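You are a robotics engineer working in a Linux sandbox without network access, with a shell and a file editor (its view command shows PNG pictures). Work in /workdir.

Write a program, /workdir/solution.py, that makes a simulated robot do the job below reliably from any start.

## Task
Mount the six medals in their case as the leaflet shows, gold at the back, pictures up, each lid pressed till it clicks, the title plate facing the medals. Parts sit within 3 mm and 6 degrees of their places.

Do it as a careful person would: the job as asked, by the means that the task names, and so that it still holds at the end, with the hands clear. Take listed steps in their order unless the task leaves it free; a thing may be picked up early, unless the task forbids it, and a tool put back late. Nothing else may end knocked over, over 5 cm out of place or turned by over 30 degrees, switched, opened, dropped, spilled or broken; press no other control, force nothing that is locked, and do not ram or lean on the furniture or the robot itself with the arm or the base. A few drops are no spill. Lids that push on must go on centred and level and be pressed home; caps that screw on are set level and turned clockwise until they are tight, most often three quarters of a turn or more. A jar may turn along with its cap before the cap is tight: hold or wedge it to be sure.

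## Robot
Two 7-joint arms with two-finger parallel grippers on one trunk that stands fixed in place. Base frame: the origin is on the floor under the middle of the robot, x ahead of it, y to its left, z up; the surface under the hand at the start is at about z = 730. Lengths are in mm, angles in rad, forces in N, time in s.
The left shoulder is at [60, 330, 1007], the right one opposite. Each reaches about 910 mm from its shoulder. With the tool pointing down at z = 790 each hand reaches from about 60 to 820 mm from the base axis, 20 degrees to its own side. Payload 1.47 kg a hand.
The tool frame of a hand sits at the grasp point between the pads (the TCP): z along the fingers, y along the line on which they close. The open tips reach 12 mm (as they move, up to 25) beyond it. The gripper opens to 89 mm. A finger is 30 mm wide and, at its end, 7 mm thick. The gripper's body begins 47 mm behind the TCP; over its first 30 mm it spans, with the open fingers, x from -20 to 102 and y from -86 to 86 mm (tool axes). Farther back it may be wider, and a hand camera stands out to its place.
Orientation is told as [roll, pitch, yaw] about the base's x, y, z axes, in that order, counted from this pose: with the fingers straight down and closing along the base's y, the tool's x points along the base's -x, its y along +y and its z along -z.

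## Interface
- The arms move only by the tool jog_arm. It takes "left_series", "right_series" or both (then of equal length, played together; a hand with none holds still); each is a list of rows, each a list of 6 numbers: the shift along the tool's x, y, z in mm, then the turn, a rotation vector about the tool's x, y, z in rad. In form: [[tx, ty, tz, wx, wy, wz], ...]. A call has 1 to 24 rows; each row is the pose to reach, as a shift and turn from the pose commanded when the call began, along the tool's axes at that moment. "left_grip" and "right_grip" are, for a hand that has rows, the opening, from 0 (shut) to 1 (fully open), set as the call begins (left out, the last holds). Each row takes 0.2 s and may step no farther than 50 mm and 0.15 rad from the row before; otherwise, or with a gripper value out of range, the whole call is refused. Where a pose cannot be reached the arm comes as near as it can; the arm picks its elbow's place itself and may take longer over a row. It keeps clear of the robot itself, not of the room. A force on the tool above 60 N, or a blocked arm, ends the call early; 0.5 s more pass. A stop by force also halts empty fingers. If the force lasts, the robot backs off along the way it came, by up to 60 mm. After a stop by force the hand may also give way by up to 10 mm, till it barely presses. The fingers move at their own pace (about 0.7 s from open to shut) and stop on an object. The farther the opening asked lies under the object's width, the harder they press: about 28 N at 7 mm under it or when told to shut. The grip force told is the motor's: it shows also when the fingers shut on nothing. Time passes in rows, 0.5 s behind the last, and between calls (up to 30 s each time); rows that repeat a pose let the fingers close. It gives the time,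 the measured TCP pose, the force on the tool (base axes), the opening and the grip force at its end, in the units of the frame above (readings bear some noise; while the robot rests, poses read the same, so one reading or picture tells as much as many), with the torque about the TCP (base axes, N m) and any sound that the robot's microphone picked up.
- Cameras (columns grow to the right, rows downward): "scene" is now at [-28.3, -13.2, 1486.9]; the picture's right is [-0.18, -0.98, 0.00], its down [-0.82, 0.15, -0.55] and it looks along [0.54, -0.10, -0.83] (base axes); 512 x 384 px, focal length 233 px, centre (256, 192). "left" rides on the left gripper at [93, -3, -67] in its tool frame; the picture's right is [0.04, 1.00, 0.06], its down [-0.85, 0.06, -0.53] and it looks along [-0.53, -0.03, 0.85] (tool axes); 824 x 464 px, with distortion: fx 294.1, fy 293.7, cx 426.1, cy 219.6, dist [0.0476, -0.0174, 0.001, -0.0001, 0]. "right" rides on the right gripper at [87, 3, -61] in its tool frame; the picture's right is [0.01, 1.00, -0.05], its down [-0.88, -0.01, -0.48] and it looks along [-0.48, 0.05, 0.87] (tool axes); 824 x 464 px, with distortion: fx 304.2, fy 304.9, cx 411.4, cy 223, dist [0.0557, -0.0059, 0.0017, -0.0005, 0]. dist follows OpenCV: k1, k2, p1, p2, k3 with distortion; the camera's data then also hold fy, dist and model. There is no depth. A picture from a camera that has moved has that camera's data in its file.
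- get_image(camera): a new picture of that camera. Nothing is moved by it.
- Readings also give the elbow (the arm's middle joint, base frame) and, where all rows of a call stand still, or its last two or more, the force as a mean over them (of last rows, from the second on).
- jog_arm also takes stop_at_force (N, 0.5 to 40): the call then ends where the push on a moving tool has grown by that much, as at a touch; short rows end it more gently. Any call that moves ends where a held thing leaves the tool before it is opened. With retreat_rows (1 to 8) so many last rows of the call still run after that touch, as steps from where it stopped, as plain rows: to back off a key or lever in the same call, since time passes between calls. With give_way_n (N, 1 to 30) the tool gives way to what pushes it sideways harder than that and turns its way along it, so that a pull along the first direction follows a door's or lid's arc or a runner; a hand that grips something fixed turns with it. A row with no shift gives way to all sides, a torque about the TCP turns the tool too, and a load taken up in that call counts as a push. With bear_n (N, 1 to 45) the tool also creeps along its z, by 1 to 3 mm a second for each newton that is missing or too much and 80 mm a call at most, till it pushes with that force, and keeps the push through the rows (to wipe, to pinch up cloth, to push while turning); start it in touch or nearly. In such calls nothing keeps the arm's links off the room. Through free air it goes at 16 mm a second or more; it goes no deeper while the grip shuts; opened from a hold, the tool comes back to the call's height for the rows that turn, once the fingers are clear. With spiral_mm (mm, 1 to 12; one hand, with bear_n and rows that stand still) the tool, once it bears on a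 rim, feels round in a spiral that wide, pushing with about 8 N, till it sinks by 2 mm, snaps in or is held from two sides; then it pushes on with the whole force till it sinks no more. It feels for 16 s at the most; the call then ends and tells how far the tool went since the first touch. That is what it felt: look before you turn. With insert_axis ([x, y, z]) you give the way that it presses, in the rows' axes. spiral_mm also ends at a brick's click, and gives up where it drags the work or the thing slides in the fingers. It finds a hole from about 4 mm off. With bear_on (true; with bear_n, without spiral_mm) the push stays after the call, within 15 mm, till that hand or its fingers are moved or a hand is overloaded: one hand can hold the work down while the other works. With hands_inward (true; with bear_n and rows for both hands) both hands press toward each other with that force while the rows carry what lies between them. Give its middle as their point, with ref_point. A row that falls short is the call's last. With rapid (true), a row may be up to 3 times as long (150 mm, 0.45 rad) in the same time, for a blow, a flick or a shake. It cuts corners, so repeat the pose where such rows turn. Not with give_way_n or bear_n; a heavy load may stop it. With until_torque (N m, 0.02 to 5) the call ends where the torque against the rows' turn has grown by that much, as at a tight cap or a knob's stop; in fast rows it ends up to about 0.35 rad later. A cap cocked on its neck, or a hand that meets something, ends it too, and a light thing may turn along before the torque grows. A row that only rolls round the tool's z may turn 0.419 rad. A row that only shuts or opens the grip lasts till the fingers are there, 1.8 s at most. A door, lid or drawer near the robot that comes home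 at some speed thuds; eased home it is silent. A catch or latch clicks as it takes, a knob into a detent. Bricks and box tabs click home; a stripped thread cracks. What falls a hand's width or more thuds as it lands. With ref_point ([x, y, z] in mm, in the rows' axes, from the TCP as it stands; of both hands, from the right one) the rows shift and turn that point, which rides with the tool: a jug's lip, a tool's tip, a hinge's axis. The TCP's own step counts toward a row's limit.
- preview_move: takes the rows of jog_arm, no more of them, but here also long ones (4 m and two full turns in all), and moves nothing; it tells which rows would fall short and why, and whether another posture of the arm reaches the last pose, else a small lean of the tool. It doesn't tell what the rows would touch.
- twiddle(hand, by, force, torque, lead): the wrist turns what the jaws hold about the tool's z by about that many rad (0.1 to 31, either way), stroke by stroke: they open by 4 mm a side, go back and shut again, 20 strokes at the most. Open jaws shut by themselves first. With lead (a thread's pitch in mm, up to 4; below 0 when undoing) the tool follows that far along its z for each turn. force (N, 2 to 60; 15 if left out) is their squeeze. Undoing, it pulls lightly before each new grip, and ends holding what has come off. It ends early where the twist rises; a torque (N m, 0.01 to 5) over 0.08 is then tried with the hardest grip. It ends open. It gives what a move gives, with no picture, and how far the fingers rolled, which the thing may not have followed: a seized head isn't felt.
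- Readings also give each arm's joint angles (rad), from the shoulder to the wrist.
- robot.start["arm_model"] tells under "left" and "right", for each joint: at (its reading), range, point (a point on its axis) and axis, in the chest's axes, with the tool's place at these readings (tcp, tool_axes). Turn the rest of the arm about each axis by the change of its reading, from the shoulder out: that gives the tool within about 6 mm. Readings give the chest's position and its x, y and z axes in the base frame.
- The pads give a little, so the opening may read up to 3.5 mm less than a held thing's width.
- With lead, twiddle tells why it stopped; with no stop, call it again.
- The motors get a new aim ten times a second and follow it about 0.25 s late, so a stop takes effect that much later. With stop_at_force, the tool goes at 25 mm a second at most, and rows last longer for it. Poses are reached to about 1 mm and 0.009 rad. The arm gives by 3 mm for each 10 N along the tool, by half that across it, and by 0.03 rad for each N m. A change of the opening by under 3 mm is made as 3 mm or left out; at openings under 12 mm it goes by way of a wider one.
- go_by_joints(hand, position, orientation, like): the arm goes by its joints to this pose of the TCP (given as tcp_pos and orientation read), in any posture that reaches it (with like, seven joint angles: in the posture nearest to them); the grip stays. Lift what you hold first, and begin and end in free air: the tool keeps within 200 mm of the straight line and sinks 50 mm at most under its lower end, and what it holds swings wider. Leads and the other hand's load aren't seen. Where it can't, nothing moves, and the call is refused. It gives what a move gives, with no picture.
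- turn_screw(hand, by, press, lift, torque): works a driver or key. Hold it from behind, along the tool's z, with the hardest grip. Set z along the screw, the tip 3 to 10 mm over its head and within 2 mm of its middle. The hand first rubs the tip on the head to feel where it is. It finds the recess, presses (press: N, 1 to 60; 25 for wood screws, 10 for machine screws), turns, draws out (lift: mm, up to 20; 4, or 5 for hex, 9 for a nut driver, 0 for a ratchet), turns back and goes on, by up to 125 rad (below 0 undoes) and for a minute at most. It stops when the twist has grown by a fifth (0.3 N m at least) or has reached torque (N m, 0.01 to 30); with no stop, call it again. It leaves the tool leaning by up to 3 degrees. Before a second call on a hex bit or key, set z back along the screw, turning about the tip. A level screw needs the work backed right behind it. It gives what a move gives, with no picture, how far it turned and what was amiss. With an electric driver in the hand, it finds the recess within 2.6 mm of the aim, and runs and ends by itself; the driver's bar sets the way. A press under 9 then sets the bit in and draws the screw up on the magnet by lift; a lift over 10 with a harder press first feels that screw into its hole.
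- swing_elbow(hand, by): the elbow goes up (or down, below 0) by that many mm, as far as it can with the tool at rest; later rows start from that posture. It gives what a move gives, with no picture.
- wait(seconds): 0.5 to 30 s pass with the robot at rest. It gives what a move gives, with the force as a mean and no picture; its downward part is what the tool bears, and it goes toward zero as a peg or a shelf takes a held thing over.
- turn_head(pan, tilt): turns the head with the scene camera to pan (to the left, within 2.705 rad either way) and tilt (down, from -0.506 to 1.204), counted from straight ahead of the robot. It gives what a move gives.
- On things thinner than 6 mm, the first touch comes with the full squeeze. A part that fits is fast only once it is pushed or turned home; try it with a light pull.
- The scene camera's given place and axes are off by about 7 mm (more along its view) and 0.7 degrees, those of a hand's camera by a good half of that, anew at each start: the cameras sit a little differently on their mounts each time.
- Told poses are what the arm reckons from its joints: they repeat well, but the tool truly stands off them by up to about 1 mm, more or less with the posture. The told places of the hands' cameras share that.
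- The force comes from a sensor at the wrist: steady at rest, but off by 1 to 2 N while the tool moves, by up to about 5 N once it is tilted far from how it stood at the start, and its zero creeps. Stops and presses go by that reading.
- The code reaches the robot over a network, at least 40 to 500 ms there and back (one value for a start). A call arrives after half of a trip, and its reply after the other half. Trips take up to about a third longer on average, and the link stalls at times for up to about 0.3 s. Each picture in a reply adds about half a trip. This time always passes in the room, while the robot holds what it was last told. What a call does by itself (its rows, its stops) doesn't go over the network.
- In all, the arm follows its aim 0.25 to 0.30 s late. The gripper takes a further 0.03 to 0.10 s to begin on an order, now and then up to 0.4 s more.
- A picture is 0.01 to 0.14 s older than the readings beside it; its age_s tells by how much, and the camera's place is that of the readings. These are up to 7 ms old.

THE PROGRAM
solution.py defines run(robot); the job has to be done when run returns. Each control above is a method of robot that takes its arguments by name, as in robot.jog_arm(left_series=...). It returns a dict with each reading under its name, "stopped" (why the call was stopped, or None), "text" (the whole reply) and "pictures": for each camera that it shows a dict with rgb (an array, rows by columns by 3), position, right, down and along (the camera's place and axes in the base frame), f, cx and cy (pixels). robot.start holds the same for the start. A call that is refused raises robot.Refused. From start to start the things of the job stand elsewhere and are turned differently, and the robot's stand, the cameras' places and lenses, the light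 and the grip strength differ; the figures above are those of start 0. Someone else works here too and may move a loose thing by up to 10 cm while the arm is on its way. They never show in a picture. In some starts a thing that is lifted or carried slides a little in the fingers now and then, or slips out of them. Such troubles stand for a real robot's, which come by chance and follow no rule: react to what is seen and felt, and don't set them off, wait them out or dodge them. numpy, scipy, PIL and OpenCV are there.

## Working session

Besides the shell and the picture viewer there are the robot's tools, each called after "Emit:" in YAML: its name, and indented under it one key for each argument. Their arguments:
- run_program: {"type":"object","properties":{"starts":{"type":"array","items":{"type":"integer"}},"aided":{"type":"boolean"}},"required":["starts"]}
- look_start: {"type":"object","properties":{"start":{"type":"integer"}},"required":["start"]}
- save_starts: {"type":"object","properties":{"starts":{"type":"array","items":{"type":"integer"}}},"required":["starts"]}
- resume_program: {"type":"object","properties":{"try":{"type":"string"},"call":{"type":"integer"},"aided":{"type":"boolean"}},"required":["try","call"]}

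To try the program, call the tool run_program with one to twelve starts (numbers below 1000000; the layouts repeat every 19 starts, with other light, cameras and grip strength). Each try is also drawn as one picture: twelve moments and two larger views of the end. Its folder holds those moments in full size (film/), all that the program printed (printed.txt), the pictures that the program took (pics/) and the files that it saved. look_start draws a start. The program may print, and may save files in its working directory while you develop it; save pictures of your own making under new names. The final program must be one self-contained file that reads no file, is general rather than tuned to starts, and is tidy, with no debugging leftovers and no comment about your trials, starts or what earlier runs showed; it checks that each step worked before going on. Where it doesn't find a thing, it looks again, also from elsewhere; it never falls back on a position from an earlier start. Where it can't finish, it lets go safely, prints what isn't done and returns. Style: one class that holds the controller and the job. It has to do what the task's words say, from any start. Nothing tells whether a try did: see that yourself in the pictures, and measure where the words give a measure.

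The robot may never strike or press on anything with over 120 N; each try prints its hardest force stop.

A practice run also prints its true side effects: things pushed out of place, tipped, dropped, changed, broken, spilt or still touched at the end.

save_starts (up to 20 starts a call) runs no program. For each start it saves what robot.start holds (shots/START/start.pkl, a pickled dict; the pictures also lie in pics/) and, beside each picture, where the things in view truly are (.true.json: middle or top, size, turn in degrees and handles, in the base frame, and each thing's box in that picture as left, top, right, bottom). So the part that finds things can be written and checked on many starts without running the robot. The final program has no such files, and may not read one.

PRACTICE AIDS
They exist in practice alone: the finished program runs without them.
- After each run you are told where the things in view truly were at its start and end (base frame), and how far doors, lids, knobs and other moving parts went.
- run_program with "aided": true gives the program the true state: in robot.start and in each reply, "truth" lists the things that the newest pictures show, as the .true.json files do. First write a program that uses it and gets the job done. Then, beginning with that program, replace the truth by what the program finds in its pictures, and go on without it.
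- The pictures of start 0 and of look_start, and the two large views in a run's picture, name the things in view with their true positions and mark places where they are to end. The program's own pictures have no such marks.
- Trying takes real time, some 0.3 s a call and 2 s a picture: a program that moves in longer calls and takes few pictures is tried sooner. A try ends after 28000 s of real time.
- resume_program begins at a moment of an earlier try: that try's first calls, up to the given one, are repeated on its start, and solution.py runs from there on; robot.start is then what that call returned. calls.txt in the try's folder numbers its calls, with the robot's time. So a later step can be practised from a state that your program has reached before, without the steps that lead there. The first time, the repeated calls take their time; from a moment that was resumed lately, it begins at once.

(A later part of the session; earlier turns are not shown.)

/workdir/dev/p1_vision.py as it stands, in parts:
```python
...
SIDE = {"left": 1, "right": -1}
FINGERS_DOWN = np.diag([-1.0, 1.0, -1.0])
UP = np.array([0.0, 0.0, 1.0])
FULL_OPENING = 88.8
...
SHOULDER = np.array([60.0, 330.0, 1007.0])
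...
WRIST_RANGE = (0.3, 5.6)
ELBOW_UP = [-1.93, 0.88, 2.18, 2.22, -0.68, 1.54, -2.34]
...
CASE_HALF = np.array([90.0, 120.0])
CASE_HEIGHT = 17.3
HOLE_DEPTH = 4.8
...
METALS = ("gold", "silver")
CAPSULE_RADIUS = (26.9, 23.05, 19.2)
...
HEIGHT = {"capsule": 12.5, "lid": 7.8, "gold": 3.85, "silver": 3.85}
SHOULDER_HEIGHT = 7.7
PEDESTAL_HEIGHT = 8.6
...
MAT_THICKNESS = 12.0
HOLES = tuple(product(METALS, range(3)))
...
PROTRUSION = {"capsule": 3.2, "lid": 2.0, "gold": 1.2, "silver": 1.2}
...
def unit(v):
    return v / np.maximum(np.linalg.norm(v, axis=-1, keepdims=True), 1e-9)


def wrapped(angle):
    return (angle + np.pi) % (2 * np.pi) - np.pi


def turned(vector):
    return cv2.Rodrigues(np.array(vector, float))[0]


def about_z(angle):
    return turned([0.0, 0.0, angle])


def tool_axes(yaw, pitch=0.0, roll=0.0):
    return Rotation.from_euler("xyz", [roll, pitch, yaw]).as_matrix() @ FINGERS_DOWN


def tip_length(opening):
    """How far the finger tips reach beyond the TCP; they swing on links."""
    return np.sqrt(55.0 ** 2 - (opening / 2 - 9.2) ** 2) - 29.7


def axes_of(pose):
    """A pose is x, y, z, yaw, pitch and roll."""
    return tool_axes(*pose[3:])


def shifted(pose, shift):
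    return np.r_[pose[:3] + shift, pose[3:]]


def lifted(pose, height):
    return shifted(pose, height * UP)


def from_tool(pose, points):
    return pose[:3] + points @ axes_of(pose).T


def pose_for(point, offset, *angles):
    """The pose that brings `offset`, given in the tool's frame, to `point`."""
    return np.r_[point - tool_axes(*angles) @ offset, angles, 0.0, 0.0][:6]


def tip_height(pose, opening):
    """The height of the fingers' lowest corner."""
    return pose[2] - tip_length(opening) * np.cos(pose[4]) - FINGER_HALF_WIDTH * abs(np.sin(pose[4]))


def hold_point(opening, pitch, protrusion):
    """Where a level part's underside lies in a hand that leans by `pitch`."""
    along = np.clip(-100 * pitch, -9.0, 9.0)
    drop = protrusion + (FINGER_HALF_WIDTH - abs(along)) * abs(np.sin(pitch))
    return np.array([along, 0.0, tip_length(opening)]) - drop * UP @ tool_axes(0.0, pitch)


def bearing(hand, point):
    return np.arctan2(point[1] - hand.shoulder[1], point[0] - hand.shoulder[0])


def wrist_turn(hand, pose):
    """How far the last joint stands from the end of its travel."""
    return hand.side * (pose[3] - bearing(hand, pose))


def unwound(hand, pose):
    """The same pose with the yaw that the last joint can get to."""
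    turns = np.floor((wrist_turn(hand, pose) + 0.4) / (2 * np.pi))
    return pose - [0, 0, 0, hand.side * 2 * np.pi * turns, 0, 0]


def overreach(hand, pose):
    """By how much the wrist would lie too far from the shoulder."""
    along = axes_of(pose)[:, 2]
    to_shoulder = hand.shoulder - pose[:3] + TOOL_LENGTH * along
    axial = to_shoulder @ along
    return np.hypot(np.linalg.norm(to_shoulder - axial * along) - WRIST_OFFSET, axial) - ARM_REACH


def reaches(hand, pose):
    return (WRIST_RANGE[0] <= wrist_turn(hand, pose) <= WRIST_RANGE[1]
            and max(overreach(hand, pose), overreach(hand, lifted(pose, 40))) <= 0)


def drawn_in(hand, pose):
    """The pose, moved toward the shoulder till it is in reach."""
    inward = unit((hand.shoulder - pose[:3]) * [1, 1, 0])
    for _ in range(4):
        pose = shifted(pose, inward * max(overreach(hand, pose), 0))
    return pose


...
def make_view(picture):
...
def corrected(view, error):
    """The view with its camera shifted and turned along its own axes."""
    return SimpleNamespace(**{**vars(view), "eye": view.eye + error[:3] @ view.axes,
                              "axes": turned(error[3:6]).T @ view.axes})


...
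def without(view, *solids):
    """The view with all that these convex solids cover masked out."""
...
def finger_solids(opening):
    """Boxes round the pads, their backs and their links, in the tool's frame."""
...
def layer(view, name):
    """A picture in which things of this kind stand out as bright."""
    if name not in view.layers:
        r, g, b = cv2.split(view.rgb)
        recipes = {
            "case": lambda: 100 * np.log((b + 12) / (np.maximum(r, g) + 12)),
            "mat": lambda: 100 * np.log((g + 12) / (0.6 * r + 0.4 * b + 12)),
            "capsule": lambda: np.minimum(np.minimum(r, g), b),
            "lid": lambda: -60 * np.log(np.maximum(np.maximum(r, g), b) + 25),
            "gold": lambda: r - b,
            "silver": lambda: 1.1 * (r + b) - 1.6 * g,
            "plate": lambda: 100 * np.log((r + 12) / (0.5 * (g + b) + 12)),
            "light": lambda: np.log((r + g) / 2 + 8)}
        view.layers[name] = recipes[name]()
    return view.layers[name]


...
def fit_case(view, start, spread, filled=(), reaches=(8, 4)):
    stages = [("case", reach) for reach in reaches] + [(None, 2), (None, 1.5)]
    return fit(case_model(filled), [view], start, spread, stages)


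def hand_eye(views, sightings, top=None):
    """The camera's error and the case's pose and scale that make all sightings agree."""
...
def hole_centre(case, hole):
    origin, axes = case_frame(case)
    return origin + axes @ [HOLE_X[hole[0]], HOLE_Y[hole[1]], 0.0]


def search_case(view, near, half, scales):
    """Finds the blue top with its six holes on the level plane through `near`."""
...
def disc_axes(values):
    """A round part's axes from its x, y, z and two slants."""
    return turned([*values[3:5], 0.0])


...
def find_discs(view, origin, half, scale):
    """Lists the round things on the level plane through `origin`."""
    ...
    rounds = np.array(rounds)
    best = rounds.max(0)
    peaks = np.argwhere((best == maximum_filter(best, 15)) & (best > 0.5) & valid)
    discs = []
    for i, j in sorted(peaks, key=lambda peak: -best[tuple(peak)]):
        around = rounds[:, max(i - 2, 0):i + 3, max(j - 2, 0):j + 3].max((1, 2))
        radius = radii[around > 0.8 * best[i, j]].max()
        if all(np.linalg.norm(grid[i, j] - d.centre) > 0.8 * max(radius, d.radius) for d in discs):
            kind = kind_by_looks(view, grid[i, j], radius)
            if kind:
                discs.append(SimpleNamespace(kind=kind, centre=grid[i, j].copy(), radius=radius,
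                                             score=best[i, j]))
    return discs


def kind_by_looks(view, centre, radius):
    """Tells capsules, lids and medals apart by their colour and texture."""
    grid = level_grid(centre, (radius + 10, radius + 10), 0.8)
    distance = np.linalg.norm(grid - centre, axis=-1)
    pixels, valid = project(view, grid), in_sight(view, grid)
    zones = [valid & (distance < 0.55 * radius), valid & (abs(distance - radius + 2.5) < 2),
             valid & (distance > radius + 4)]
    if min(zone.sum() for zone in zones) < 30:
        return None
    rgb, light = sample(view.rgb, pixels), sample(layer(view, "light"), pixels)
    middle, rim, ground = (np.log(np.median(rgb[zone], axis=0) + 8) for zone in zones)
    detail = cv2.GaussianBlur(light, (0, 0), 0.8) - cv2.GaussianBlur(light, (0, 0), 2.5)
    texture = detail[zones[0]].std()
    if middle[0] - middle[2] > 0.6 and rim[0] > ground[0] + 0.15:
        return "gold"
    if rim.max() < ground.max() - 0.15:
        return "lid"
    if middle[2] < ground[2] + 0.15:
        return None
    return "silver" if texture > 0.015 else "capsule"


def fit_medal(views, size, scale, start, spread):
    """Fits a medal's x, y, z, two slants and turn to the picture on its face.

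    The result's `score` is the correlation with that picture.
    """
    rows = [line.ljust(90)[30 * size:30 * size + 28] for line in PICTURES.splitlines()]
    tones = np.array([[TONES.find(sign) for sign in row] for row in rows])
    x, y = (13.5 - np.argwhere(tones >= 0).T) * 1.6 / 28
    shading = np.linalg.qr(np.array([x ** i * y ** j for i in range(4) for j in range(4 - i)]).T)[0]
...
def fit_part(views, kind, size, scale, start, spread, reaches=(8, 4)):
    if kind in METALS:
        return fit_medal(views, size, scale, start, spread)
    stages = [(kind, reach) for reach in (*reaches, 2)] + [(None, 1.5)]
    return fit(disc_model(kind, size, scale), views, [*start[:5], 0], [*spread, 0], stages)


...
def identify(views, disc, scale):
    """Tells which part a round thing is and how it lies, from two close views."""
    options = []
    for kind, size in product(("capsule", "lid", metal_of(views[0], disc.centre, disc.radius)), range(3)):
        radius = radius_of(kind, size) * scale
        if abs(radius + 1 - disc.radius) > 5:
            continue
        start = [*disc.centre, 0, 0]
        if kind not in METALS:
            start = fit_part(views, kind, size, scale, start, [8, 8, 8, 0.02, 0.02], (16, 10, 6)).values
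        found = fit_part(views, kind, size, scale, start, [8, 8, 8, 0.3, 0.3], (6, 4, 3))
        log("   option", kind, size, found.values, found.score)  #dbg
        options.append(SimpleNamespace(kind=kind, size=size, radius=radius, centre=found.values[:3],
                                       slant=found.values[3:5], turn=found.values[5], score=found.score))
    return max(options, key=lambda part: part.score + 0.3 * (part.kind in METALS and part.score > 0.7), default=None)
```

View /workdir/dev/m.png

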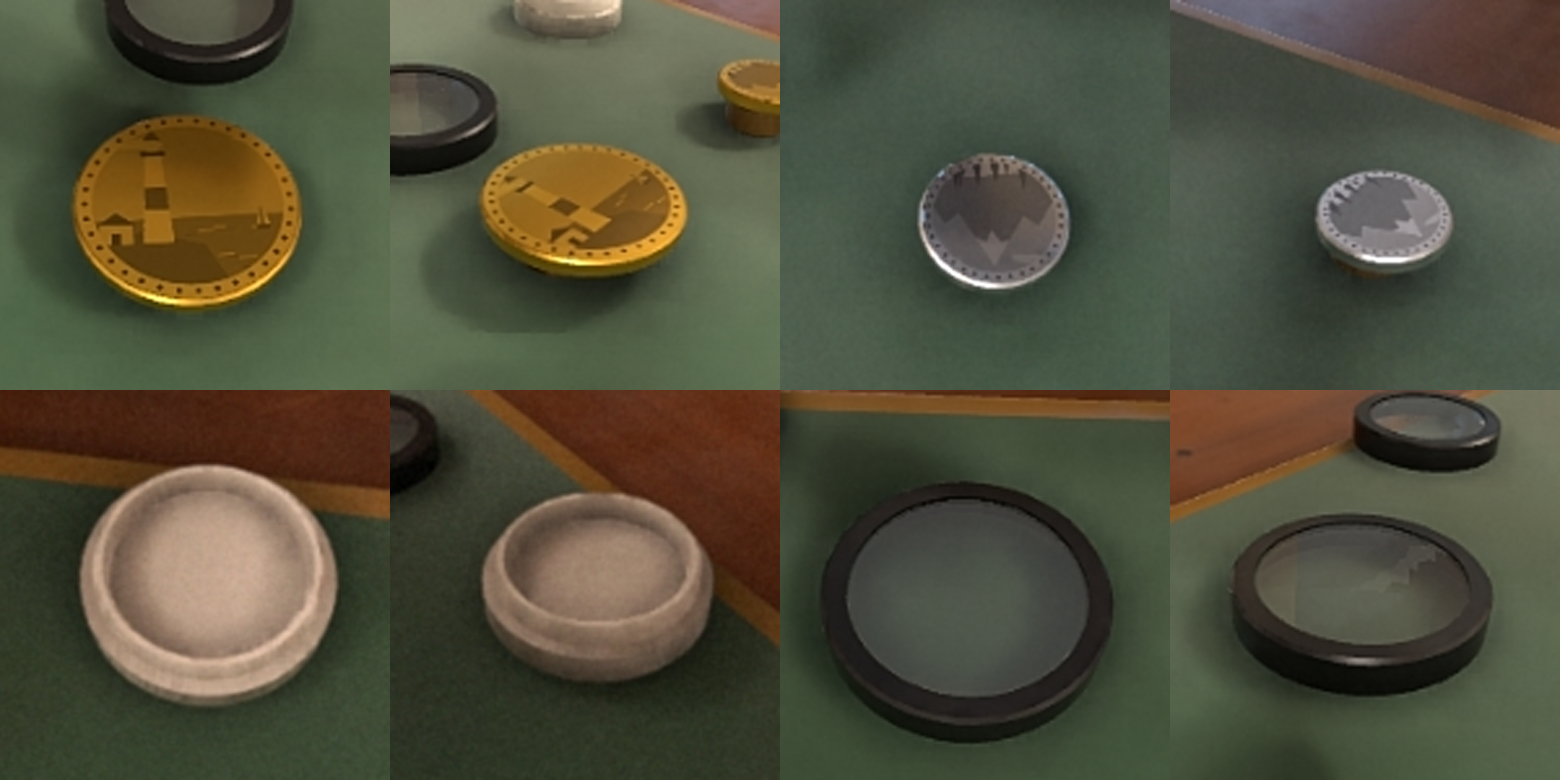

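```bash
cd /workdir/dev; python3 - <<'E'
s=open('p1_vision.py').read()
i=s.index('def kind_by_looks'); j=s.index('def fit_medal')
s=s[:i]+s[j:]
s=s.replace('''            kind = kind_by_looks(view, grid[i, j], radius)
            if kind:
                discs.append(SimpleNamespace(kind=kind, centre=grid[i, j].copy(), radius=radius,
                                             score=best[i, j]))
''','''            discs.append(SimpleNamespace(centre=grid[i, j].copy(), radius=radius, score=best[i, j], view=view))
''')
s=s.replace('''            "gold": lambda: r - b,
            "silver": lambda: 1.1 * (r + b) - 1.6 * g,
''','')
s=s.replace('''how it lies, from two close views."""
    options = []
''','''how it lies."""
    options, depth = [], 8.0 if len(views) > 1 else 2.0
''').replace("[8, 8, 8, 0.02, 0.02]","[8, 8, depth, 0.02, 0.02]").replace("[8, 8, 8, 0.3, 0.3]","[8, 8, depth, 0.3, 0.3]")
open('p1_vision.py','w').write(s)
E
cat > p2_job.py <<'E'


# ----------------------------------------------------------------- the job

class MedalMounter:
    """Drives both arms and does the job. A step that fails raises RuntimeError."""

    def __init__(self, robot):
        self.robot = robot
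        self.readings = robot.start
        self.hands = [SimpleNamespace(name=name, side=side, shoulder=SHOULDER * [1, side, 1], aim=None,
                                      mounts=[], error=None, parked=False, held=None)
                      for name, side in SIDE.items()]
        for hand in self.hands:
            hand.aim = self.pose(hand)
        self.case = None
        self.mat = None
        self.loose = []
        self.area = None
        self.stacks = {hole: [] for hole in HOLES}

    @property
    def scale(self):
        return self.case[4]

    # Moving and sensing.

    def pose(self, hand):
        angles = self.readings[hand.name + "_orientation"][::-1]
        return unwound(hand, np.r_[self.readings[hand.name + "_tcp_pos"], angles])

    def opening(self, hand):
        return self.readings[hand.name + "_grip_width"]

    def jog(self, hand, *goals, step=40.0, rest=2, opening=None, **options):
        """Moves through the poses; tells whether the hand got to the last one."""
        path = [hand.aim]
        for goal in goals:
            change = goal - path[-1]
            count = max(np.linalg.norm(change[:3]) / step, abs(change[3:]).sum() / 0.14, 1)
            path += list(np.linspace(path[-1], goal, int(np.ceil(count)) + 1)[1:])
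        path = path[1:] + path[-1:] * rest
        if opening is not None:
            options[hand.name + "_grip"] = float(np.clip(opening / FULL_OPENING, 0, 1))
        for first in range(0, len(path), 24):
            axes, poses = axes_of(hand.aim), path[first:first + 24]
            options[hand.name + "_series"] = [
                np.r_[(pose - hand.aim)[:3] @ axes, Rotation.from_matrix(axes.T @ axes_of(pose)).as_rotvec()].tolist()
                for pose in poses]
            self.readings = self.robot.jog_arm(**options)
            hand.aim = poses[-1]
            if self.readings["stopped"] or "out of reach" in self.readings["text"] or "bear_n" in options:
                hand.aim = self.pose(hand)
                return False
        return True

    def move(self, hand, *goals, **options):
        if not self.jog(hand, *goals, **options):
            raise RuntimeError(self.readings["stopped"] or "a pose was out of reach")

    def grip(self, hand, opening):
        self.move(hand, rest=4, opening=opening)

    def touch(self, hand, depth, force=3.0):
        """Feels straight down by `depth` at most; tells whether it met something."""
        return not self.jog(hand, lifted(hand.aim, -depth), step=1.0, stop_at_force=force)

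    def rise(self, hand, height):
        """Lifts the finger tips to at least this height over the mat."""
        missing = self.mat + height - tip_height(hand.aim, self.opening(hand))
        if missing > 1:
            self.jog(hand, lifted(hand.aim, min(missing, 40)), drawn_in(hand, lifted(hand.aim, missing)), rest=0)

    def travel(self, hand, goal, height=60.0, **options):
        """Goes to a pose with the finger tips at least `height` over the mat on the way."""
        for other in self.hands:
            if other is not hand:
                self.park(other)
        hand.parked = False
        goal = unwound(hand, goal)
        ends = [lifted(pose, max(self.mat + height - tip_height(pose, 40.0), 0)) for pose in (hand.aim, goal)]
        self.move(hand, *ends, goal, **options)

    def park(self, hand):
        """Takes the hand out of the other one's way and puts its elbow up."""
        if hand.parked:
            return
        across = 380.0
        if self.mat is not None:
            self.rise(hand, 90.0)
            across = max(across, hand.side * self.case[1] + 320)
            clear = np.r_[min(hand.aim[0], self.case[0] - 60), hand.aim[1], self.mat + 260, hand.aim[3], 0, 0]
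            self.jog(hand, drawn_in(hand, clear), rest=0)
        self.readings = self.robot.go_by_joints(hand=hand.name, position=[400.0, hand.side * across, 1040.0],
                                                orientation=[0.0, 0.0, hand.side * 0.6], like=ELBOW_UP)
        hand.aim, hand.parked = self.pose(hand), True

    def look(self, hand):
        """A view from the hand's camera, with the tool's pose and the fingers masked."""
        view = make_view(self.robot.get_image(camera=hand.name)["pictures"][hand.name])
        if hand.error is None:
            pose = self.pose(hand)
            hand.mounts.append(np.r_[[view.eye - pose[:3]], view.axes] @ axes_of(pose))
        mount = np.mean(hand.mounts, axis=0)
        axes = view.axes.T @ mount[1:]
        angles = Rotation.from_matrix(axes @ FINGERS_DOWN).as_euler("xyz")[::-1]
        view.pose = unwound(hand, np.r_[view.eye - axes @ mount[0], angles])
        if hand.error is not None:
            view = corrected(view, hand.error)
        view = without(view, *(from_tool(view.pose, solid) for solid in finger_solids(self.opening(hand))))
        keep(self, hand, view)  #dbg
        return view

    def look_at(self, hand, target, distance, yaw, pitch, **options):
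        """Points the hand's camera at the target from that far, and looks."""
        mount = np.mean(hand.mounts, axis=0)
        pose = drawn_in(hand, pose_for(target, mount[0] + distance * mount[3], yaw, pitch))
        pose[3] += hand.side * max(WRIST_RANGE[0] - wrist_turn(hand, pose), 0)
        self.travel(hand, drawn_in(hand, pose), rest=3, **options)
        return self.look(hand)

    # Finding the case and the parts.

    def spot_case(self):
        """Finds the case roughly with the head's camera."""
        for pan, tilt in ((0.0, 0.95), (0.5, 0.95), (-0.5, 0.95), (0.0, 0.7)):
            self.readings = self.robot.turn_head(pan=pan, tilt=tilt)
            view = make_view(self.robot.get_image(camera="scene")["pictures"]["scene"])
            self.case = search_case(view, [600.0, 0.0, 760.0], (350, 500), [0.95, 1.0, 1.05])
            if self.case is not None:
                return
        raise RuntimeError("the case was not found")

    def calibrate(self, hand):
        """Measures the camera's error, the set's scale and the heights, on the case."""
        view = self.look_at(hand, self.case[:3], 320.0, 0.0, 0.0, opening=70.0)
        rough = search_case(view, self.case[:3], (240, 280), np.arange(0.85, 1.16, 0.05))
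        if rough is None:
            raise RuntimeError("the hand's camera did not find the case")
        case = np.r_[view.eye + (rough[:3] - view.eye) / rough[4], rough[3], 1.0, 0.0, 0.0]
        views, sightings = [], []

        def sighted(view, top=None):
            found = fit_case(view, case, [15, 15, 15, 0.05, 0, 0.02, 0.02], reaches=(24, 16, 8, 4))
            log("  sighting", found.values, found.score)  #dbg
            if found.score < 0.6:
                raise RuntimeError("the case was not where it had been")
            views.append(view)
            sightings.append(found.values)
            return hand_eye(views, sightings, top)

        case = sighted(view)[1]
        for yaw, pitch in ((0.0, -0.3), (0.8, 0.0), (1.6, 0.0), (2.3, 0.2), (1.2, 0.25)):
            target = case[:3] + [-25.0, hand.side * 20.0, 0.0]
            case = sighted(self.look_at(hand, target, 195.0, hand.side * yaw, pitch))[1]
        spot = (hole_centre(case, ("gold", 1)) + hole_centre(case, ("silver", 1 - hand.side))) / 2
        self.travel(hand, pose_for(spot + 14 * UP, hold_point(70.0, 0, 0), case[3]))
        if not self.touch(hand, 28.0):
            raise RuntimeError("the fingers did not find the case's top")
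        view = self.look(hand)
        self.move(hand, lifted(hand.aim, 40.0), rest=0)
        error, case, misfit = sighted(view, tip_height(view.pose * [1, 1, 1, 1, 0, 0], self.opening(hand)))
        log("calibrated", hand.name, error, case, misfit)  #dbg
        if misfit > 0.6:
            raise RuntimeError("the views of the case do not agree")
        hand.error, self.case = error, np.r_[case[:5], 0.0, 0.0]
        self.mat = case[2] - CASE_HEIGHT * self.scale

    def on_mat(self, x, y, height=0.0):
        """A point over the mat, counted from the case's middle along its sides."""
        return np.r_[self.case[:2], self.mat] + about_z(self.case[3]) @ [x, y, height]

    def beside_case(self, points):
        """How far points lie outside the case's outline."""
        local = ((points - self.case[:3]) @ about_z(self.case[3]))[..., :2]
        return (abs(local) - CASE_HALF * self.scale).max(-1)

    def survey(self, hand, shift=0.0):
        """Lists the loose parts on this hand's side anew."""
        discs = []
        for x, y in ((-130, 110), (-110, 320), (50, 320), (60, 150)):
            target = self.on_mat(x + shift / 2, hand.side * (y + shift), 8.0)
            view = self.look_at(hand, target, 300.0, hand.side * abs(shift) / 100, 0.15 * (x < 0), opening=FULL_OPENING)
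            discs += find_discs(view, target, (170, 190), self.scale)
        self.loose = [part for part in self.loose if hand.side * (part.centre[1] - self.case[1]) < 0]
        for disc in sorted(discs, key=lambda d: -d.score * unit(d.view.eye - d.centre)[2]):
            taken = [part.centre for part in self.loose] + [hole_centre(self.case, hole) for hole in HOLES]
            if np.linalg.norm((taken - disc.centre)[:, :2], axis=1).min() > 20:
                part = identify([disc.view], disc, self.scale)
                log(" disc", disc.centre, disc.radius, disc.score, part and (part.kind, part.size, part.score))  #dbg
                if part and part.score > 0.5:
                    part.sure, part.failures = False, 0
                    self.loose.append(part)

    def nearer_hand(self, point):
        return min(self.hands, key=lambda hand: np.linalg.norm(point - hand.shoulder))

    def over(self, hand, point, height):
        """A pose with the finger tips over a point, leaning no more than the reach asks."""
        yaw = hand.side * max(hand.side * bearing(hand, point) + WRIST_RANGE[0] + 0.05, 0.0)
        for pitch in np.arange(0.0, -0.46, -0.05):
            pose = pose_for(np.r_[point[:2], self.mat + height], hold_point(60.0, pitch, 0), yaw, pitch)
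            if overreach(hand, pose) < 0:
                break
        return drawn_in(hand, pose)

    def inspect(self, hand, part):
        """Looks closely at a part; tells whether it is still there, and notes how it lies."""
        inward = np.array([10.0, 55.0 * np.sign(self.case[1] - part.centre[1]), 0.0])
        views = []
        for point, height in ((part.centre + inward, 90.0), (part.centre, 50.0)):
            self.travel(hand, self.over(hand, point, height), 50.0, opening=75.0, rest=3)
            views.insert(0, self.look(hand))
        discs = find_discs(views[0], np.r_[part.centre[:2], self.mat + 8], (60, 60), self.scale)
        discs = [disc for disc in discs if np.linalg.norm((disc.centre - part.centre)[:2]) < 25]
        found = identify(views, discs[0], self.scale) if discs else None
        log("inspect", part.kind, part.size, part.centre, "->", found)  #dbg
        if not found or found.score < 0.55:
            self.forget(part)
            return False
        vars(part).update(vars(found), sure=True)
        return True

    def forget(self, part):
        self.loose = [other for other in self.loose if other is not part]

    # Planning a grip.

    def ground_under(self, part):
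        """The height of what the fingers meet beside a level part, and the part's height over that."""
        underside = part.centre[2] - HEIGHT[part.kind] * self.scale / 2
        options = [(self.mat, 0.0), (self.mat - MAT_THICKNESS, 0.0)]
        if self.beside_case(part.centre) < 0:
            options = [(self.case[2], 0.0)]
        elif part.kind in METALS:
            options.append((self.mat, PEDESTAL_HEIGHT * self.scale))
        return min(options, key=lambda option: abs(sum(option) - underside))

    def finger_room(self, part, yaw):
        """The gap between the open fingers and whatever lies beside the part."""
        outline = np.array([(x, side * (part.radius + y), 0.0) for side in (1, -1) for x, y in (
            (-16, 5), (0, 5), (16, 5), (-16, 13), (16, 13), (-10, 20), (0, 20), (10, 20))])
        outline = part.centre + outline @ about_z(yaw).T
        gaps = [np.linalg.norm((outline - other.centre)[:, :2], axis=1).min() - other.radius
                for other in self.loose if np.linalg.norm(other.centre - part.centre) > 1]
        if self.beside_case(part.centre) > 0:
            gaps.append(self.beside_case(outline).min() - 2)
        return min(gaps, default=50.0)

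    def overhang(self, pose):
        """How far the gripper's body stands out behind or beside the area of the parts."""
        body = from_tool(pose, np.array([(0, 75, -60), (0, -75, -60), (125, 20, -60), (125, -20, -60), (-40, 0, -150)]))
        low, high = self.area
        return max(body[:, 0].max() - high[0], body[:, 1].max() - high[1] - 40, low[1] - body[:, 1].min() - 40, 30) - 30

    def grips(self, hand, part, pitch):
        """Lists the poses for taking a part that is to lie level when the hand leans by `pitch`."""
        normal = turned([*part.slant, 0.0])[:, 2] if self.is_tilted(part) else UP
        underside = part.centre - normal * HEIGHT[part.kind] * self.scale / 2
        offset = hold_point(2 * part.radius, pitch, PROTRUSION[part.kind])
        for turn in np.arange(WRIST_RANGE[0] + 0.03, WRIST_RANGE[1], 0.08):
            yaw = bearing(hand, part.centre) + hand.side * turn
            ahead, across, up = normal @ about_z(yaw)
            pose = pose_for(underside, offset, yaw, pitch + np.arctan2(ahead, up))
            if abs(across) < 0.1 and pose[4] > -0.5 and reaches(hand, pose):
                room = self.finger_room(part, yaw)
                cost = (max(6 - room, 0) ** 2 / 8 + self.overhang(pose) / 15 + 20 * abs(across)
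                        + 12 * (pitch ** 2 + pose[4] ** 2) + 4 * abs(pitch)
                        + sum(3 * np.cos(yaw - tried) ** 8 for tried in getattr(part, "tried", ())))
                yield SimpleNamespace(hand=hand, pose=pose, offset=offset, pitch=pitch, cost=cost)

    @staticmethod
    def is_tilted(part):
        return np.linalg.norm(part.slant) > 0.12

    def plan(self, part, target, pitches, yaw_range):
        """The best way for one hand to bring a part to the target, a medal upright, or None."""
        plans = []
        for hand, pitch in product(self.hands, pitches):
            offset = hold_point(2 * part.radius, pitch, PROTRUSION[part.kind])

            def can_put(yaw):
                return (abs(wrapped(yaw - self.case[3])) <= yaw_range
                        and reaches(hand, unwound(hand, pose_for(target, offset, yaw, pitch))))

            free_yaw = next(filter(can_put, self.case[3] + np.array([0, 0.15, -0.15, 0.3, -0.3, 0.5, -0.5, 0.7, -0.7])), None)
            for grip in self.grips(hand, part, pitch):
                grip.yaw = wrapped(grip.pose[3] + self.case[3] - part.turn) if part.kind in METALS else free_yaw
                if grip.yaw is not None and can_put(grip.yaw):
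                    grip.cost += (0.3 * abs(grip.pose[3] - grip.yaw) + abs(grip.yaw - self.case[3]) + 0.5 * hand.parked
                                  + max(-hand.side * part.centre[1], 0) / 100)
                    plans.append(grip)
        return min(plans, key=lambda plan: plan.cost, default=None)

    # Taking and placing round parts.

    def pick(self, part, plan):
        hand, scale = plan.hand, self.scale
        width = 2 * part.radius
        opening = width + np.clip(10 + self.finger_room(part, plan.pose[3]), 5, 12)
        self.travel(hand, lifted(plan.pose, 45.0), 45.0, opening=opening, rest=0)
        self.move(hand, lifted(plan.pose, 18.0), stop_at_force=6.0)
        view = self.look(hand)
        found = fit_part([view], part.kind, part.size, scale, [*part.centre, *part.slant], [3, 3, 0.3, 0.02, 0.02])
        shift = found.values[:3] - part.centre
        log("pick", hand.name, plan.pose, plan.pitch, plan.yaw, plan.cost, "shift", shift, found.score)  #dbg
        if found.score < 0.45 or np.linalg.norm(shift) > 4:
            raise RuntimeError("the part was no longer where it had been")
        goal = shifted(plan.pose, shift + (hand.aim - view.pose)[:3])
        part.tried = [*getattr(part, "tried", ()), goal[3]]
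        if self.is_tilted(part):
            self.move(hand, lifted(goal, 6.0), stop_at_force=5.0, rest=0)
            if self.touch(hand, 6.5):
                self.move(hand, lifted(hand.aim, 0.5 + tip_length(width) - tip_length(opening)), rest=0)
        else:
            ground, stand = self.ground_under(part)
            self.move(hand, lifted(goal, ground + 4 - tip_height(goal, opening)), step=3.0, stop_at_force=5.0, rest=0)
            self.touch(hand, 7.0)
            felt = tip_height(self.pose(hand), self.opening(hand))
            log("  felt", felt - ground, self.readings[hand.name + "_force"], (self.pose(hand) - goal))  #dbg
            if abs(felt - ground) > 2.5:
                raise RuntimeError("the fingers did not come down beside the part")
            self.move(hand, lifted(goal, felt + stand + PROTRUSION[part.kind] - tip_height(goal, width - 1.5)), rest=1)
        self.grip(hand, width - 9)
        log("  gripped", self.opening(hand) - width, self.readings[hand.name + "_gripper_force"], self.readings[hand.name + "_force"], self.pose(hand) - hand.aim)  #dbg
        if not -4.5 < self.opening(hand) - width < 1.5:
            raise RuntimeError("the fingers did not get hold of the part")
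        self.forget(part)
        up = UP @ tool_axes(0.0, plan.pitch)
        hand.held = SimpleNamespace(part=part, centre=plan.offset + up * HEIGHT[part.kind] * scale / 2, up=up)
        self.move(hand, lifted(hand.aim, 12.0), np.r_[lifted(hand.aim, 25.0)[:4], plan.pitch, 0.0], step=8.0)
        self.measure_held(hand, self.look(hand))

    def measure_held(self, hand, view):
        """Notes how the part sits between the fingers."""
        held, axes = hand.held, axes_of(view.pose)
        start = np.r_[from_tool(view.pose, held.centre), np.cross(UP, axes @ held.up)[:2]]
        found = fit_part([view], held.part.kind, held.part.size, self.scale, start, [2, 2, 0.05, 0.05, 0.05])
        free = fit_part([view], held.part.kind, held.part.size, self.scale, start, [2, 2, 2, 0.05, 0.05])  #dbg
        held.centre = (found.values[:3] - view.pose[:3]) @ axes
        held.up = disc_axes(found.values)[:, 2] @ axes
        log("  held", held.centre, held.up, found.score, "free", (free.values[:3] - view.pose[:3]) @ axes, free.score)  #dbg
        if found.score < 0.3:
            raise RuntimeError("the part does not sit well between the fingers")

    def filled(self):
        return [hole for hole in HOLES if self.stacks[hole]]

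    def place(self, hand, hole, plan):
        held, scale = hand.held, self.scale
        kind, width = held.part.kind, 2 * held.part.radius
        rim = 0.0 if kind == "capsule" else (HEIGHT["capsule"] - HOLE_DEPTH) * scale

        def underside():
            return held.centre - held.up * HEIGHT[kind] * scale / 2

        def miss(view):
            found = fit_case(view, self.case, [5, 5, 0.5, 0.03, 0, 0.002, 0.002], self.filled())
            log("  case", found.values - self.case, found.score)  #dbg
            self.case[[0, 1, 3]] = found.values[[0, 1, 3]]
            self.measure_held(hand, view)
            return hole_centre(found.values, hole) + rim * UP - from_tool(view.pose, underside())

        target = hole_centre(self.case, hole) + (rim + 18) * UP
        self.travel(hand, pose_for(target, underside(), plan.yaw, plan.pitch), 45.0, rest=3)
        gap = miss(self.look(hand))
        for attempt in range(4):
            for _ in range(3):
                self.move(hand, shifted(hand.aim, gap - 2.5 * UP), step=6.0, rest=3)
                gap = miss(self.look(hand))
                log("  gap", gap)  #dbg
                if np.linalg.norm(gap[:2]) < 0.15:
                    break
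            met = self.touch(hand, gap[2] + PROTRUSION[kind] + 2, 2.5)
            gap = miss(self.look(hand))
            log("  landed", kind, hole, met, gap, self.readings[hand.name + "_force"], self.readings[hand.name + "_torque"])  #dbg
            if gap[2] > 0.55 * PROTRUSION[kind]:
                break
        self.grip(hand, width + 6)
        hand.held = None
        self.stacks[hole].append(kind)
        self.move(hand, lifted(hand.aim, 25.0), step=10.0)
        self.look(hand)
        if kind == "lid":
            self.press(hand, hole, plan)

    def press(self, hand, hole, plan):
        opening = 2 * CAPSULE_RADIUS[hole[1]] * self.scale - 16
        top = hole_centre(self.case, hole) + (SHOULDER_HEIGHT + HEIGHT["lid"] - HOLE_DEPTH) * self.scale * UP
        self.grip(hand, opening)
        self.move(hand, pose_for(top + 6 * UP, hold_point(opening, plan.pitch, 0), hand.aim[3], plan.pitch), step=8.0)
        self.touch(hand, 9.0)
        log("  lid top", tip_height(self.pose(hand), self.opening(hand)) - top[2])  #dbg
        for force in (15, 30, 45):
            self.jog(hand, rest=8, bear_n=force, insert_axis=(-UP @ axes_of(hand.aim)).tolist())
            log("  pressed", force, tip_height(self.pose(hand), self.opening(hand)) - top[2], self.readings[hand.name + "_force"], extra(self.readings))  #dbg
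            if "click" in self.readings["text"]:
                break
        self.jog(hand, lifted(hand.aim, 40.0), step=10.0)
        hand.aim = self.pose(hand)
        self.look(hand)

    def hole_for(self, part):
        below = {"capsule": 0, "lid": 2}.get(part.kind, 1)
        holes = [(metal, part.size) for metal in METALS
                 if len(self.stacks[metal, part.size]) == below and (below != 1 or metal == part.kind)]
        return holes

    def mount(self, part):
        plans = [(self.plan(part, hole_centre(self.case, hole) + 8 * UP, (0.0, -0.08, -0.16), 0.71), hole)
                 for hole in self.hole_for(part)]
        plan, hole = min((p for p in plans if p[0]), key=lambda p: p[0].cost)
        self.pick(part, plan)
        self.place(plan.hand, hole, plan)

    def run(self):
        for hand in self.hands:
            self.look(hand)
            self.park(hand)
        self.spot_case()
        self.mat = self.case[2] - CASE_HEIGHT
        for hand in self.hands:
            self.calibrate(hand)
            self.survey(hand)
        points = np.array([part.centre for part in self.loose] + [self.on_mat(120, 0)])
        self.area = points.min(0), points.max(0)
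        for kind in ("capsule", "gold", "silver", "lid"):
            for part in sorted(self.loose, key=lambda part: part.centre[1]):
                if part.kind == kind and self.inspect(self.nearer_hand(part.centre), part):
                    self.mount(part)
        for hand in self.hands:
            self.park(hand)


def run(robot):
    MedalMounter(robot).run()
E
cat > p9_debug.py <<'E'


import pickle, copy, traceback, time as _time
np.set_printoptions(suppress=True, precision=3, linewidth=250)
_LOG = []; _KEPT = []; _STATE = SimpleNamespace(calls=0, t=0.0)
def _fmt(a):
    if isinstance(a, (float, np.floating)): return f"{a:.2f}"
    if isinstance(a, np.ndarray) and a.ndim == 1: return "[" + " ".join(f"{v:.2f}" if i < 3 else f"{v:.3f}" for i, v in enumerate(a)) + "]"
    if isinstance(a, tuple): return "(" + " ".join(map(_fmt, a)) + ")"
    if isinstance(a, SimpleNamespace): return "{" + " ".join(f"{k}={_fmt(v)}" for k, v in vars(a).items() if k not in ("view", "hand")) + "}"
    return str(a)
def log(*a): _LOG.append(f"{_STATE.calls:4d} " + " ".join(map(_fmt, a)))
def extra(r):
    return [l for l in r.get("text", "").split("\n") if not l.startswith(("left_", "right_", "time", "chest", "head", "left joints", "right joints"))]
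def keep(job, hand, view):
    state = copy.deepcopy({k: v for k, v in vars(job).items() if k not in ("robot", "readings", "views")})
    v = {k: v for k, v in vars(view).items() if k not in ("rgb", "layers", "free")}
    _KEPT.append((_STATE.calls, hand.name, v, job.opening(hand), state))
class _Proxy:
    def __init__(s, r): s._r = r; s.start = r.start; s.Refused = r.Refused
    def __getattr__(s, n):
        def call(**k):
            r = getattr(s._r, n)(**k); _STATE.calls += 1
            if n != "get_image":
                e = [l[:200] for l in extra(r) if "as much as was asked" not in l and "mean" not in l]
                if e: log("      <" + n + ">", e)
                _STATE.t = r.get("time", _STATE.t)
            return r
        return call
def run(robot):
    t = _time.time()
    try: MedalMounter(_Proxy(robot)).run()
    except Exception: log(traceback.format_exc()); print(traceback.format_exc()[-600:])
    print("calls", _STATE.calls, "sim", _STATE.t, "real", round(_time.time() - t), "cpu", round(_time.process_time()))
    open("log.txt", "w").write("\n".join(_LOG) + "\n"); pickle.dump(_KEPT, open("kept.pkl", "wb"))
E
cat > build.sh <<'E'
#!/bin/sh
# build.sh [final]
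cd /workdir/dev
if [ "$1" = final ]; then cat p1_vision.py p2_job.py | grep -v '#dbg$' > ../solution.py; else cat p1_vision.py p2_job.py p9_debug.py > ../solution.py; fi
cat p1_vision.py p2_job.py p9_debug.py > cur.py; python3 -m py_compile ../solution.py; rm -rf ../__pycache__; wc -l ../solution.py
E
chmod +x build.sh; ./build.sh
```

```text
1060 ../solution.py
```

Emit:
run_program:
  starts: [7]

```text
start 7: the program ran to its end; ended at 400 s after 284 calls; force stops 0; side effects: medal coin large0 is still touched; picture: runs/007_start7/film.png
truly, at the start (base frame, mm): large capsule middle [626.0, -266.0, 751.0], turned 67.0 degrees; large gold medal middle [449.0, 274.0, 755.0], turned -105.0 degrees; large capsule middle [550.0, 219.0, 751.0], turned -29.0 degrees; large silver medal middle [433.0, -285.0, 755.0], turned 91.0 degrees; medium capsule middle [376.0, 162.0, 751.0], turned -111.0 degrees; medium gold medal middle [446.0, 187.0, 755.0], turned 76.0 degrees; medium capsule middle [642.0, -355.0, 751.0], turned -102.0 degrees; medium silver medal middle [432.0, -202.0, 755.0], turned 90.0 degrees; small capsule middle [603.0, 319.0, 751.0], turned 42.0 degrees; small gold medal middle [432.0, -360.0, 755.0], turned -80.0 degrees; small capsule middle [625.0, -184.0, 751.0], turned 115.0 degrees; small silver medal middle [445.0, 356.0, 755.0], turned 89.0 degrees; title plate middle [397.0, 7.0, 762.0], turned 85.0 degrees; large capsule lid middle [644.0, 220.0, 748.0], turned 21.0 degrees; large capsule lid middle [526.0, -176.0, 748.0], turned -64.0 degrees; medium capsule lid middle [550.0, -261.0, 748.0], turned 138.0 degrees
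truly, at the end (base frame, mm): large capsule middle [580.0, 68.0, 763.0], turned 77.0 degrees; large gold medal middle [452.0, 268.0, 756.0], turned -119.0 degrees; large capsule middle [507.0, 71.0, 763.0], turned -59.0 degrees; large silver medal middle [433.0, -285.0, 755.0], turned 91.0 degrees; medium capsule middle [505.0, -10.0, 763.0], turned -112.0 degrees; medium gold medal middle [579.0, -12.0, 766.0], turned -91.0 degrees; medium capsule middle [578.0, -12.0, 763.0], turned -82.0 degrees; medium silver medal middle [432.0, -202.0, 755.0], turned 90.0 degrees; small capsule middle [503.0, -83.0, 763.0], turned 30.0 degrees; small gold medal middle [577.0, -85.0, 766.0], turned -90.0 degrees; small capsule middle [577.0, -85.0, 763.0], turned 119.0 degrees; small silver medal middle [445.0, 356.0, 755.0], turned 89.0 degrees; title plate middle [397.0, 7.0, 762.0], turned 85.0 degrees; large capsule lid middle [644.0, 220.0, 748.0], turned 21.0 degrees; large capsule lid middle [526.0, -176.0, 748.0], turned -64.0 degrees; medium capsule lid middle [550.0, -261.0, 748.0], turned 138.0 degrees
Traceback (most recent call last):
  File "solution.py", line 1057, in run
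    try: MedalMounter(_Proxy(robot)).run()
         ~~~~~~~~~~~~~~~~~~~~~~~~~~~~~~~^^
  File "solution.py", line 1019, in run
    self.mount(part)
    ~~~~~~~~~~^^^^^^
  File "solution.py", line 1002, in mount
    self.pick(part, plan)
    ~~~~~~~~~^^^^^^^^^^^^
  File "solution.py", line 916, in pick
    raise RuntimeError("the fingers did not get hold of the part")
RuntimeError: the fingers did not get hold of the part

calls 284 sim 399.5 real 526 cpu 21
```

```bash
cd /workdir; ls runs/007_start7/pics | wc -l; grep -v option runs/007_start7/log.txt | cut -c1-200 | grep -v "^ \|Traceback" | head -0;  grep -v option runs/007_start7/log.txt | cut -c1-190 | sed -n '1,78p'; echo ...; grep -v option runs/007_start7/log.txt | cut -c1-190 | sed -n '79,$p' | grep "landed\|felt\|gripped\|pick"
```

```text
222
   8   sighting [558.99 -4.45 763.59 -0.018 1.000 -0.001 0.000] 0.87
  10   sighting [558.25 -4.61 764.78 -0.016 1.000 -0.002 -0.001] 0.97
  12   sighting [555.76 -1.94 764.64 -0.015 0.992 0.004 -0.002] 0.97
  14   sighting [552.45 -1.28 763.58 -0.016 1.000 0.004 -0.001] 0.90
  16   sighting [549.29 -3.13 762.18 -0.016 1.001 0.001 0.003] 0.96
  18   sighting [554.46 -0.55 761.83 -0.016 1.001 0.003 0.003] 0.94
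  22   sighting [559.24 -4.87 763.31 -0.016 1.001 0.000 -0.001] 0.95
  22 calibrated left [-0.25 -5.21 -0.85 0.002 -0.004 0.009] [553.87 -6.39 761.28 -0.025 1.001 0.002 0.001] 0.10
  30  disc [375.69 161.86 751.96] 24.02 0.95 (capsule 1 0.92)
  30  disc [549.94 220.24 751.96] 29.03 0.97 (capsule 0 0.93)
  30  disc [445.99 357.29 751.96] 15.01 0.93 (silver 2 0.80)
  30  disc [523.94 392.24 751.96] 20.02 0.94 (lid 2 0.85)
  30  disc [449.99 274.29 751.96] 24.02 0.91 (gold 0 0.89)
  30  disc [600.94 319.24 751.96] 21.02 0.95 (capsule 2 0.82)
  30  disc [445.99 187.29 751.96] 20.02 0.92 (gold 1 0.88)
  30  disc [643.64 221.05 751.96] 29.03 0.95 (lid 0 0.95)
  30  disc [665.94 348.24 751.96] 26.03 0.94 (lid 1 0.98)
  34   sighting [558.92 -9.36 759.85 -0.024 1.000 0.002 0.002] 0.89
  36   sighting [559.41 -9.83 761.69 -0.023 1.000 0.004 0.003] 0.98
  38   sighting [554.90 -12.24 760.51 -0.023 0.997 0.003 -0.001] 0.98
  40   sighting [550.67 -11.45 760.06 -0.024 1.000 0.002 -0.003] 0.96
  42   sighting [548.66 -7.67 759.17 -0.024 1.000 -0.000 -0.002] 0.95
  44   sighting [552.47 -11.81 758.71 -0.024 1.000 0.003 -0.004] 0.97
  48   sighting [559.21 -10.25 760.17 -0.023 1.000 0.004 0.002] 0.96
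  48 calibrated right [3.95 -3.30 -4.45 -0.002 -0.003 -0.001] [554.14 -6.50 761.71 -0.024 1.000 0.000 0.000] 0.09
  56  disc [525.51 -175.90 752.41] 29.01 0.96 (lid 0 0.96)
  56  disc [549.42 -261.61 752.41] 25.01 0.97 (lid 1 0.86)
  56  disc [434.47 -284.76 752.41] 23.01 0.95 (silver 0 0.93)
  56  disc [433.47 -200.76 752.41] 19.00 0.95 (silver 1 0.91)
  56  disc [523.42 -383.61 752.41] 22.00 0.93 (lid 2 0.93)
  56  disc [433.47 -360.76 752.41] 17.00 0.89 (gold 2 0.83)
  56  disc [624.51 -183.90 752.41] 22.00 0.94 (capsule 2 0.95)
  56  disc [625.42 -265.61 752.41] 29.01 0.94 (capsule 0 0.95)
  56  disc [641.42 -355.61 752.41] 26.01 0.91 (capsule 1 0.99)
  56  disc [293.53 -166.34 752.41] 15.00 0.59 (gold 1 0.30)
  56  disc [296.53 -191.34 752.41] 16.00 0.60 (lid 2 0.55)
  56  disc [295.53 -221.34 752.41] 14.00 0.58 (gold 1 0.39)
  56  disc [301.47 -387.76 752.41] 13.00 0.54 (gold 2 0.35)
  56  disc [742.51 -56.90 752.41] 14.00 0.75 (silver 1 0.39)
  56  disc [751.51 -13.90 752.41] 14.00 0.58 (silver 2 0.35)
  60 inspect capsule 1 [642.46 -355.45 750.58] -> {kind=capsule size=1 radius=23.06 centre=[642.31 -355.20 750.96] slant=[0.02 0.04] turn=0.00 score=0.95}
  63 pick right [642.31 -355.20 771.43 -0.373 0.000 0.000] 0.00 -0.02 0.10 shift [-0.32 -0.09 -0.06] 0.97
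  65   felt -0.05 [-0.2, -0.6, 0.5] [-0.76 -0.30 -5.43 -0.006 0.002 -0.002]
  67   gripped -0.51 27.30 [0.3, -0.1, -0.1] [-0.46 -0.10 -0.17 0.003 -0.002 0.000]
  69   held [0.73 0.21 20.48] [-0.02 -0.00 -1.00] 0.98 free [0.30 0.21 20.92] 0.99
  71   case [-0.22 0.12 0.07 0.000 0.000 0.000 0.000] 0.91
  71   held [0.75 0.22 20.48] [-0.03 -0.00 -1.00] 0.95 free [0.62 0.22 20.61] 0.95
  73   case [0.45 -0.11 0.17 -0.000 0.000 0.000 0.000] 0.91
  73   held [0.53 0.19 20.48] [-0.04 -0.00 -1.00] 0.98 free [0.37 0.19 20.64] 0.98
  73   gap [-0.23 -0.33 1.83]
  75   case [-0.07 0.17 -0.17 0.000 0.000 0.000 -0.000] 0.91
  75   held [0.06 0.11 20.48] [-0.06 -0.01 -1.00] 0.97 free [-0.11 0.12 20.65] 0.97
  75   gap [-0.52 -0.29 2.87]
  77   case [-0.30 -0.04 0.04 -0.000 0.000 0.000 0.000] 0.90
  77   held [0.08 0.32 20.48] [-0.06 -0.00 -1.00] 0.97 free [-0.10 0.31 20.66] 0.97
  77   gap [-0.08 0.32 2.69]
  79   case [0.00 0.08 0.00 -0.000 0.000 0.000 0.000] 0.91
  79   held [-0.05 0.34 20.48] [-0.07 0.00 -1.00] 0.96 free [-0.26 0.33 20.68] 0.97
  79   landed capsule (gold 1) True [-0.24 0.35 2.98] [0.2, -0.3, -0.3] [0.06, 0.03, 0.0]
  86 inspect capsule 0 [628.42 -265.33 750.54] -> {kind=capsule size=0 radius=26.91 centre=[626.49 -265.59 750.53] slant=[0.01 0.02] turn=0.00 score=0.95}
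  89 pick right [626.49 -265.59 769.85 -0.217 0.000 0.000] 0.00 -0.02 0.06 shift [0.11 0.06 0.03] 0.96
  91   felt -0.22 [0.3, -0.3, 0.3] [-0.13 -0.77 -5.91 -0.001 -0.002 0.000]
  93   gripped -1.01 28.00 [0.4, 0.0, -0.4] [-0.43 0.83 -0.01 -0.001 -0.002 0.000]
  95   held [-0.18 0.22 19.32] [-0.02 -0.00 -1.00] 0.96 free [-0.51 0.24 19.66] 0.98
  97   case [0.14 -0.38 0.00 -0.000 0.000 0.000 -0.000] 0.90
  97   held [-0.11 0.21 19.32] [-0.02 -0.00 -1.00] 0.94 free [-0.31 0.22 19.53] 0.94
  99   case [0.06 0.23 0.05 0.000 0.000 0.000 -0.000] 0.90
  99   held [-0.55 0.40 19.33] [-0.03 0.01 -1.00] 0.92 free [-0.80 0.42 19.58] 0.93
  99   gap [-0.61 0.14 2.44]
 101   case [-0.02 0.12 -0.28 0.000 0.000 0.000 -0.000] 0.90
 101   held [-0.81 0.34 19.33] [-0.05 0.00 -1.00] 0.91 free [-1.00 0.32 19.51] 0.92
 101   gap [0.08 0.23 2.40]
 103   case [-0.07 -0.01 -0.26 -0.000 0.000 0.000 -0.000] 0.90
 103   held [-0.83 0.33 19.33] [-0.05 0.00 -1.00] 0.91 free [-1.08 0.30 19.57] 0.92
 103   gap [0.10 0.22 2.42]
 105   case [0.02 -0.03 -0.36 0.000 0.000 0.000 -0.000] 0.89
 105   held [-1.01 0.32 19.33] [-0.05 0.00 -1.00] 0.89 free [-1.25 0.29 19.57] 0.89
 105   landed capsule (gold 0) True [-0.12 0.12 2.74] [0.2, -0.1, -0.2] [0.03, 0.03, 0.0]
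...
 115 pick right [625.69 -183.96 772.01 -0.077 0.000 0.000] 0.00 -0.02 0.02 shift [0.54 0.25 0.00] 0.99
 117   felt -0.11 [0.2, -0.3, 0.1] [1.12 -0.18 -4.44 0.002 0.001 0.002]
 119   gripped -0.41 22.50 [0.6, -0.2, 0.6] [0.22 0.12 -0.02 0.002 0.000 -0.007]
 131   landed capsule (gold 2) True [-0.58 0.30 2.89] [0.1, -0.4, 0.4] [0.06, 0.04, 0.0]
 144 pick left [375.87 162.35 771.11 0.002 0.000 0.000] 0.00 -0.02 0.01 shift [0.12 0.10 0.01] 0.99
 146   felt -0.42 [-0.2, -0.2, 0.1] [0.19 -1.26 -5.37 -0.004 0.000 -0.004]
 148   gripped -0.11 22.40 [-0.3, 0.4, 0.2] [0.19 0.34 0.50 0.003 0.000 0.005]
 160   landed capsule (silver 1) True [-0.40 0.32 3.11] [0.5, 0.9, -0.2] [0.03, -0.08, 0.0]
 170 pick left [554.45 221.93 769.73 0.511 0.147 0.000] 0.00 -0.03 0.47 shift [0.05 -0.08 -0.03] 0.78
 173   gripped -0.61 27.20 [-0.5, 0.2, -0.2] [-1.31 -0.02 0.10 0.001 0.001 0.005]
 185   landed capsule (silver 0) True [-0.85 -0.71 2.10] [0.1, 0.1, -0.4] [-0.01, -0.05, 0.01]
 195 pick left [602.56 319.25 771.76 0.310 0.000 0.000] 0.00 -0.03 0.10 shift [-0.02 -0.29 -0.03] 0.94
 197   felt -0.25 [-0.4, 0.1, -0.1] [-0.39 -0.23 -4.48 0.006 0.004 0.000]
 199   gripped -0.01 22.70 [-0.4, 0.1, -0.4] [0.31 -0.33 -0.67 -0.003 -0.005 -0.004]
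 211   landed capsule (silver 2) True [-0.74 0.31 3.01] [3.1, -1.1, 0.0] [-0.03, -0.14, 0.03]
 224 pick right [432.88 -360.47 778.19 -0.412 0.000 0.000] 0.00 -0.61 0.64 shift [0.10 0.20 0.10] 0.81
 226   felt -0.05 [-0.4, 0.0, 0.4] [-0.27 0.36 -9.38 0.002 0.002 -0.006]
 228   gripped -0.51 27.70 [0.1, -0.2, -0.4] [0.03 -0.94 0.05 0.002 -0.002 0.007]
 240   landed gold (gold 2) True [0.35 -0.01 1.04] [0.2, -0.7, 1.0] [0.06, 0.08, 0.0]
 253 pick left [445.63 186.95 779.09 2.855 0.000 0.000] 0.00 -0.05 0.90 shift [-0.01 -0.09 -0.20] 0.93
 255   felt -0.24 [-0.2, 0.1, -0.4] [-0.09 -0.98 -11.41 -0.003 -0.003 0.000]
 257   gripped 0.19 27.50 [-0.3, -0.1, -0.4] [-0.09 0.32 -0.48 0.006 0.005 -0.004]
 270   landed gold (gold 1) True [-0.12 -0.15 1.27] [-0.3, 0.4, 1.2] [-0.03, -0.03, -0.01]
 280 pick left [448.94 274.51 778.47 0.188 0.000 0.000] 0.00 0.41 0.50 shift [-0.28 -0.28 -0.22] 0.85
 282   felt -0.16 [-0.3, 0.1, -0.1] [-0.51 0.05 -13.53 0.001 0.000 -0.003]
 284   gripped -9.11 0.20 [-0.3, 0.2, -0.2] [-0.11 -0.15 0.11 0.001 0.000 -0.005]
    self.pick(part, plan)
  File "solution.py", line 916, in pick
```

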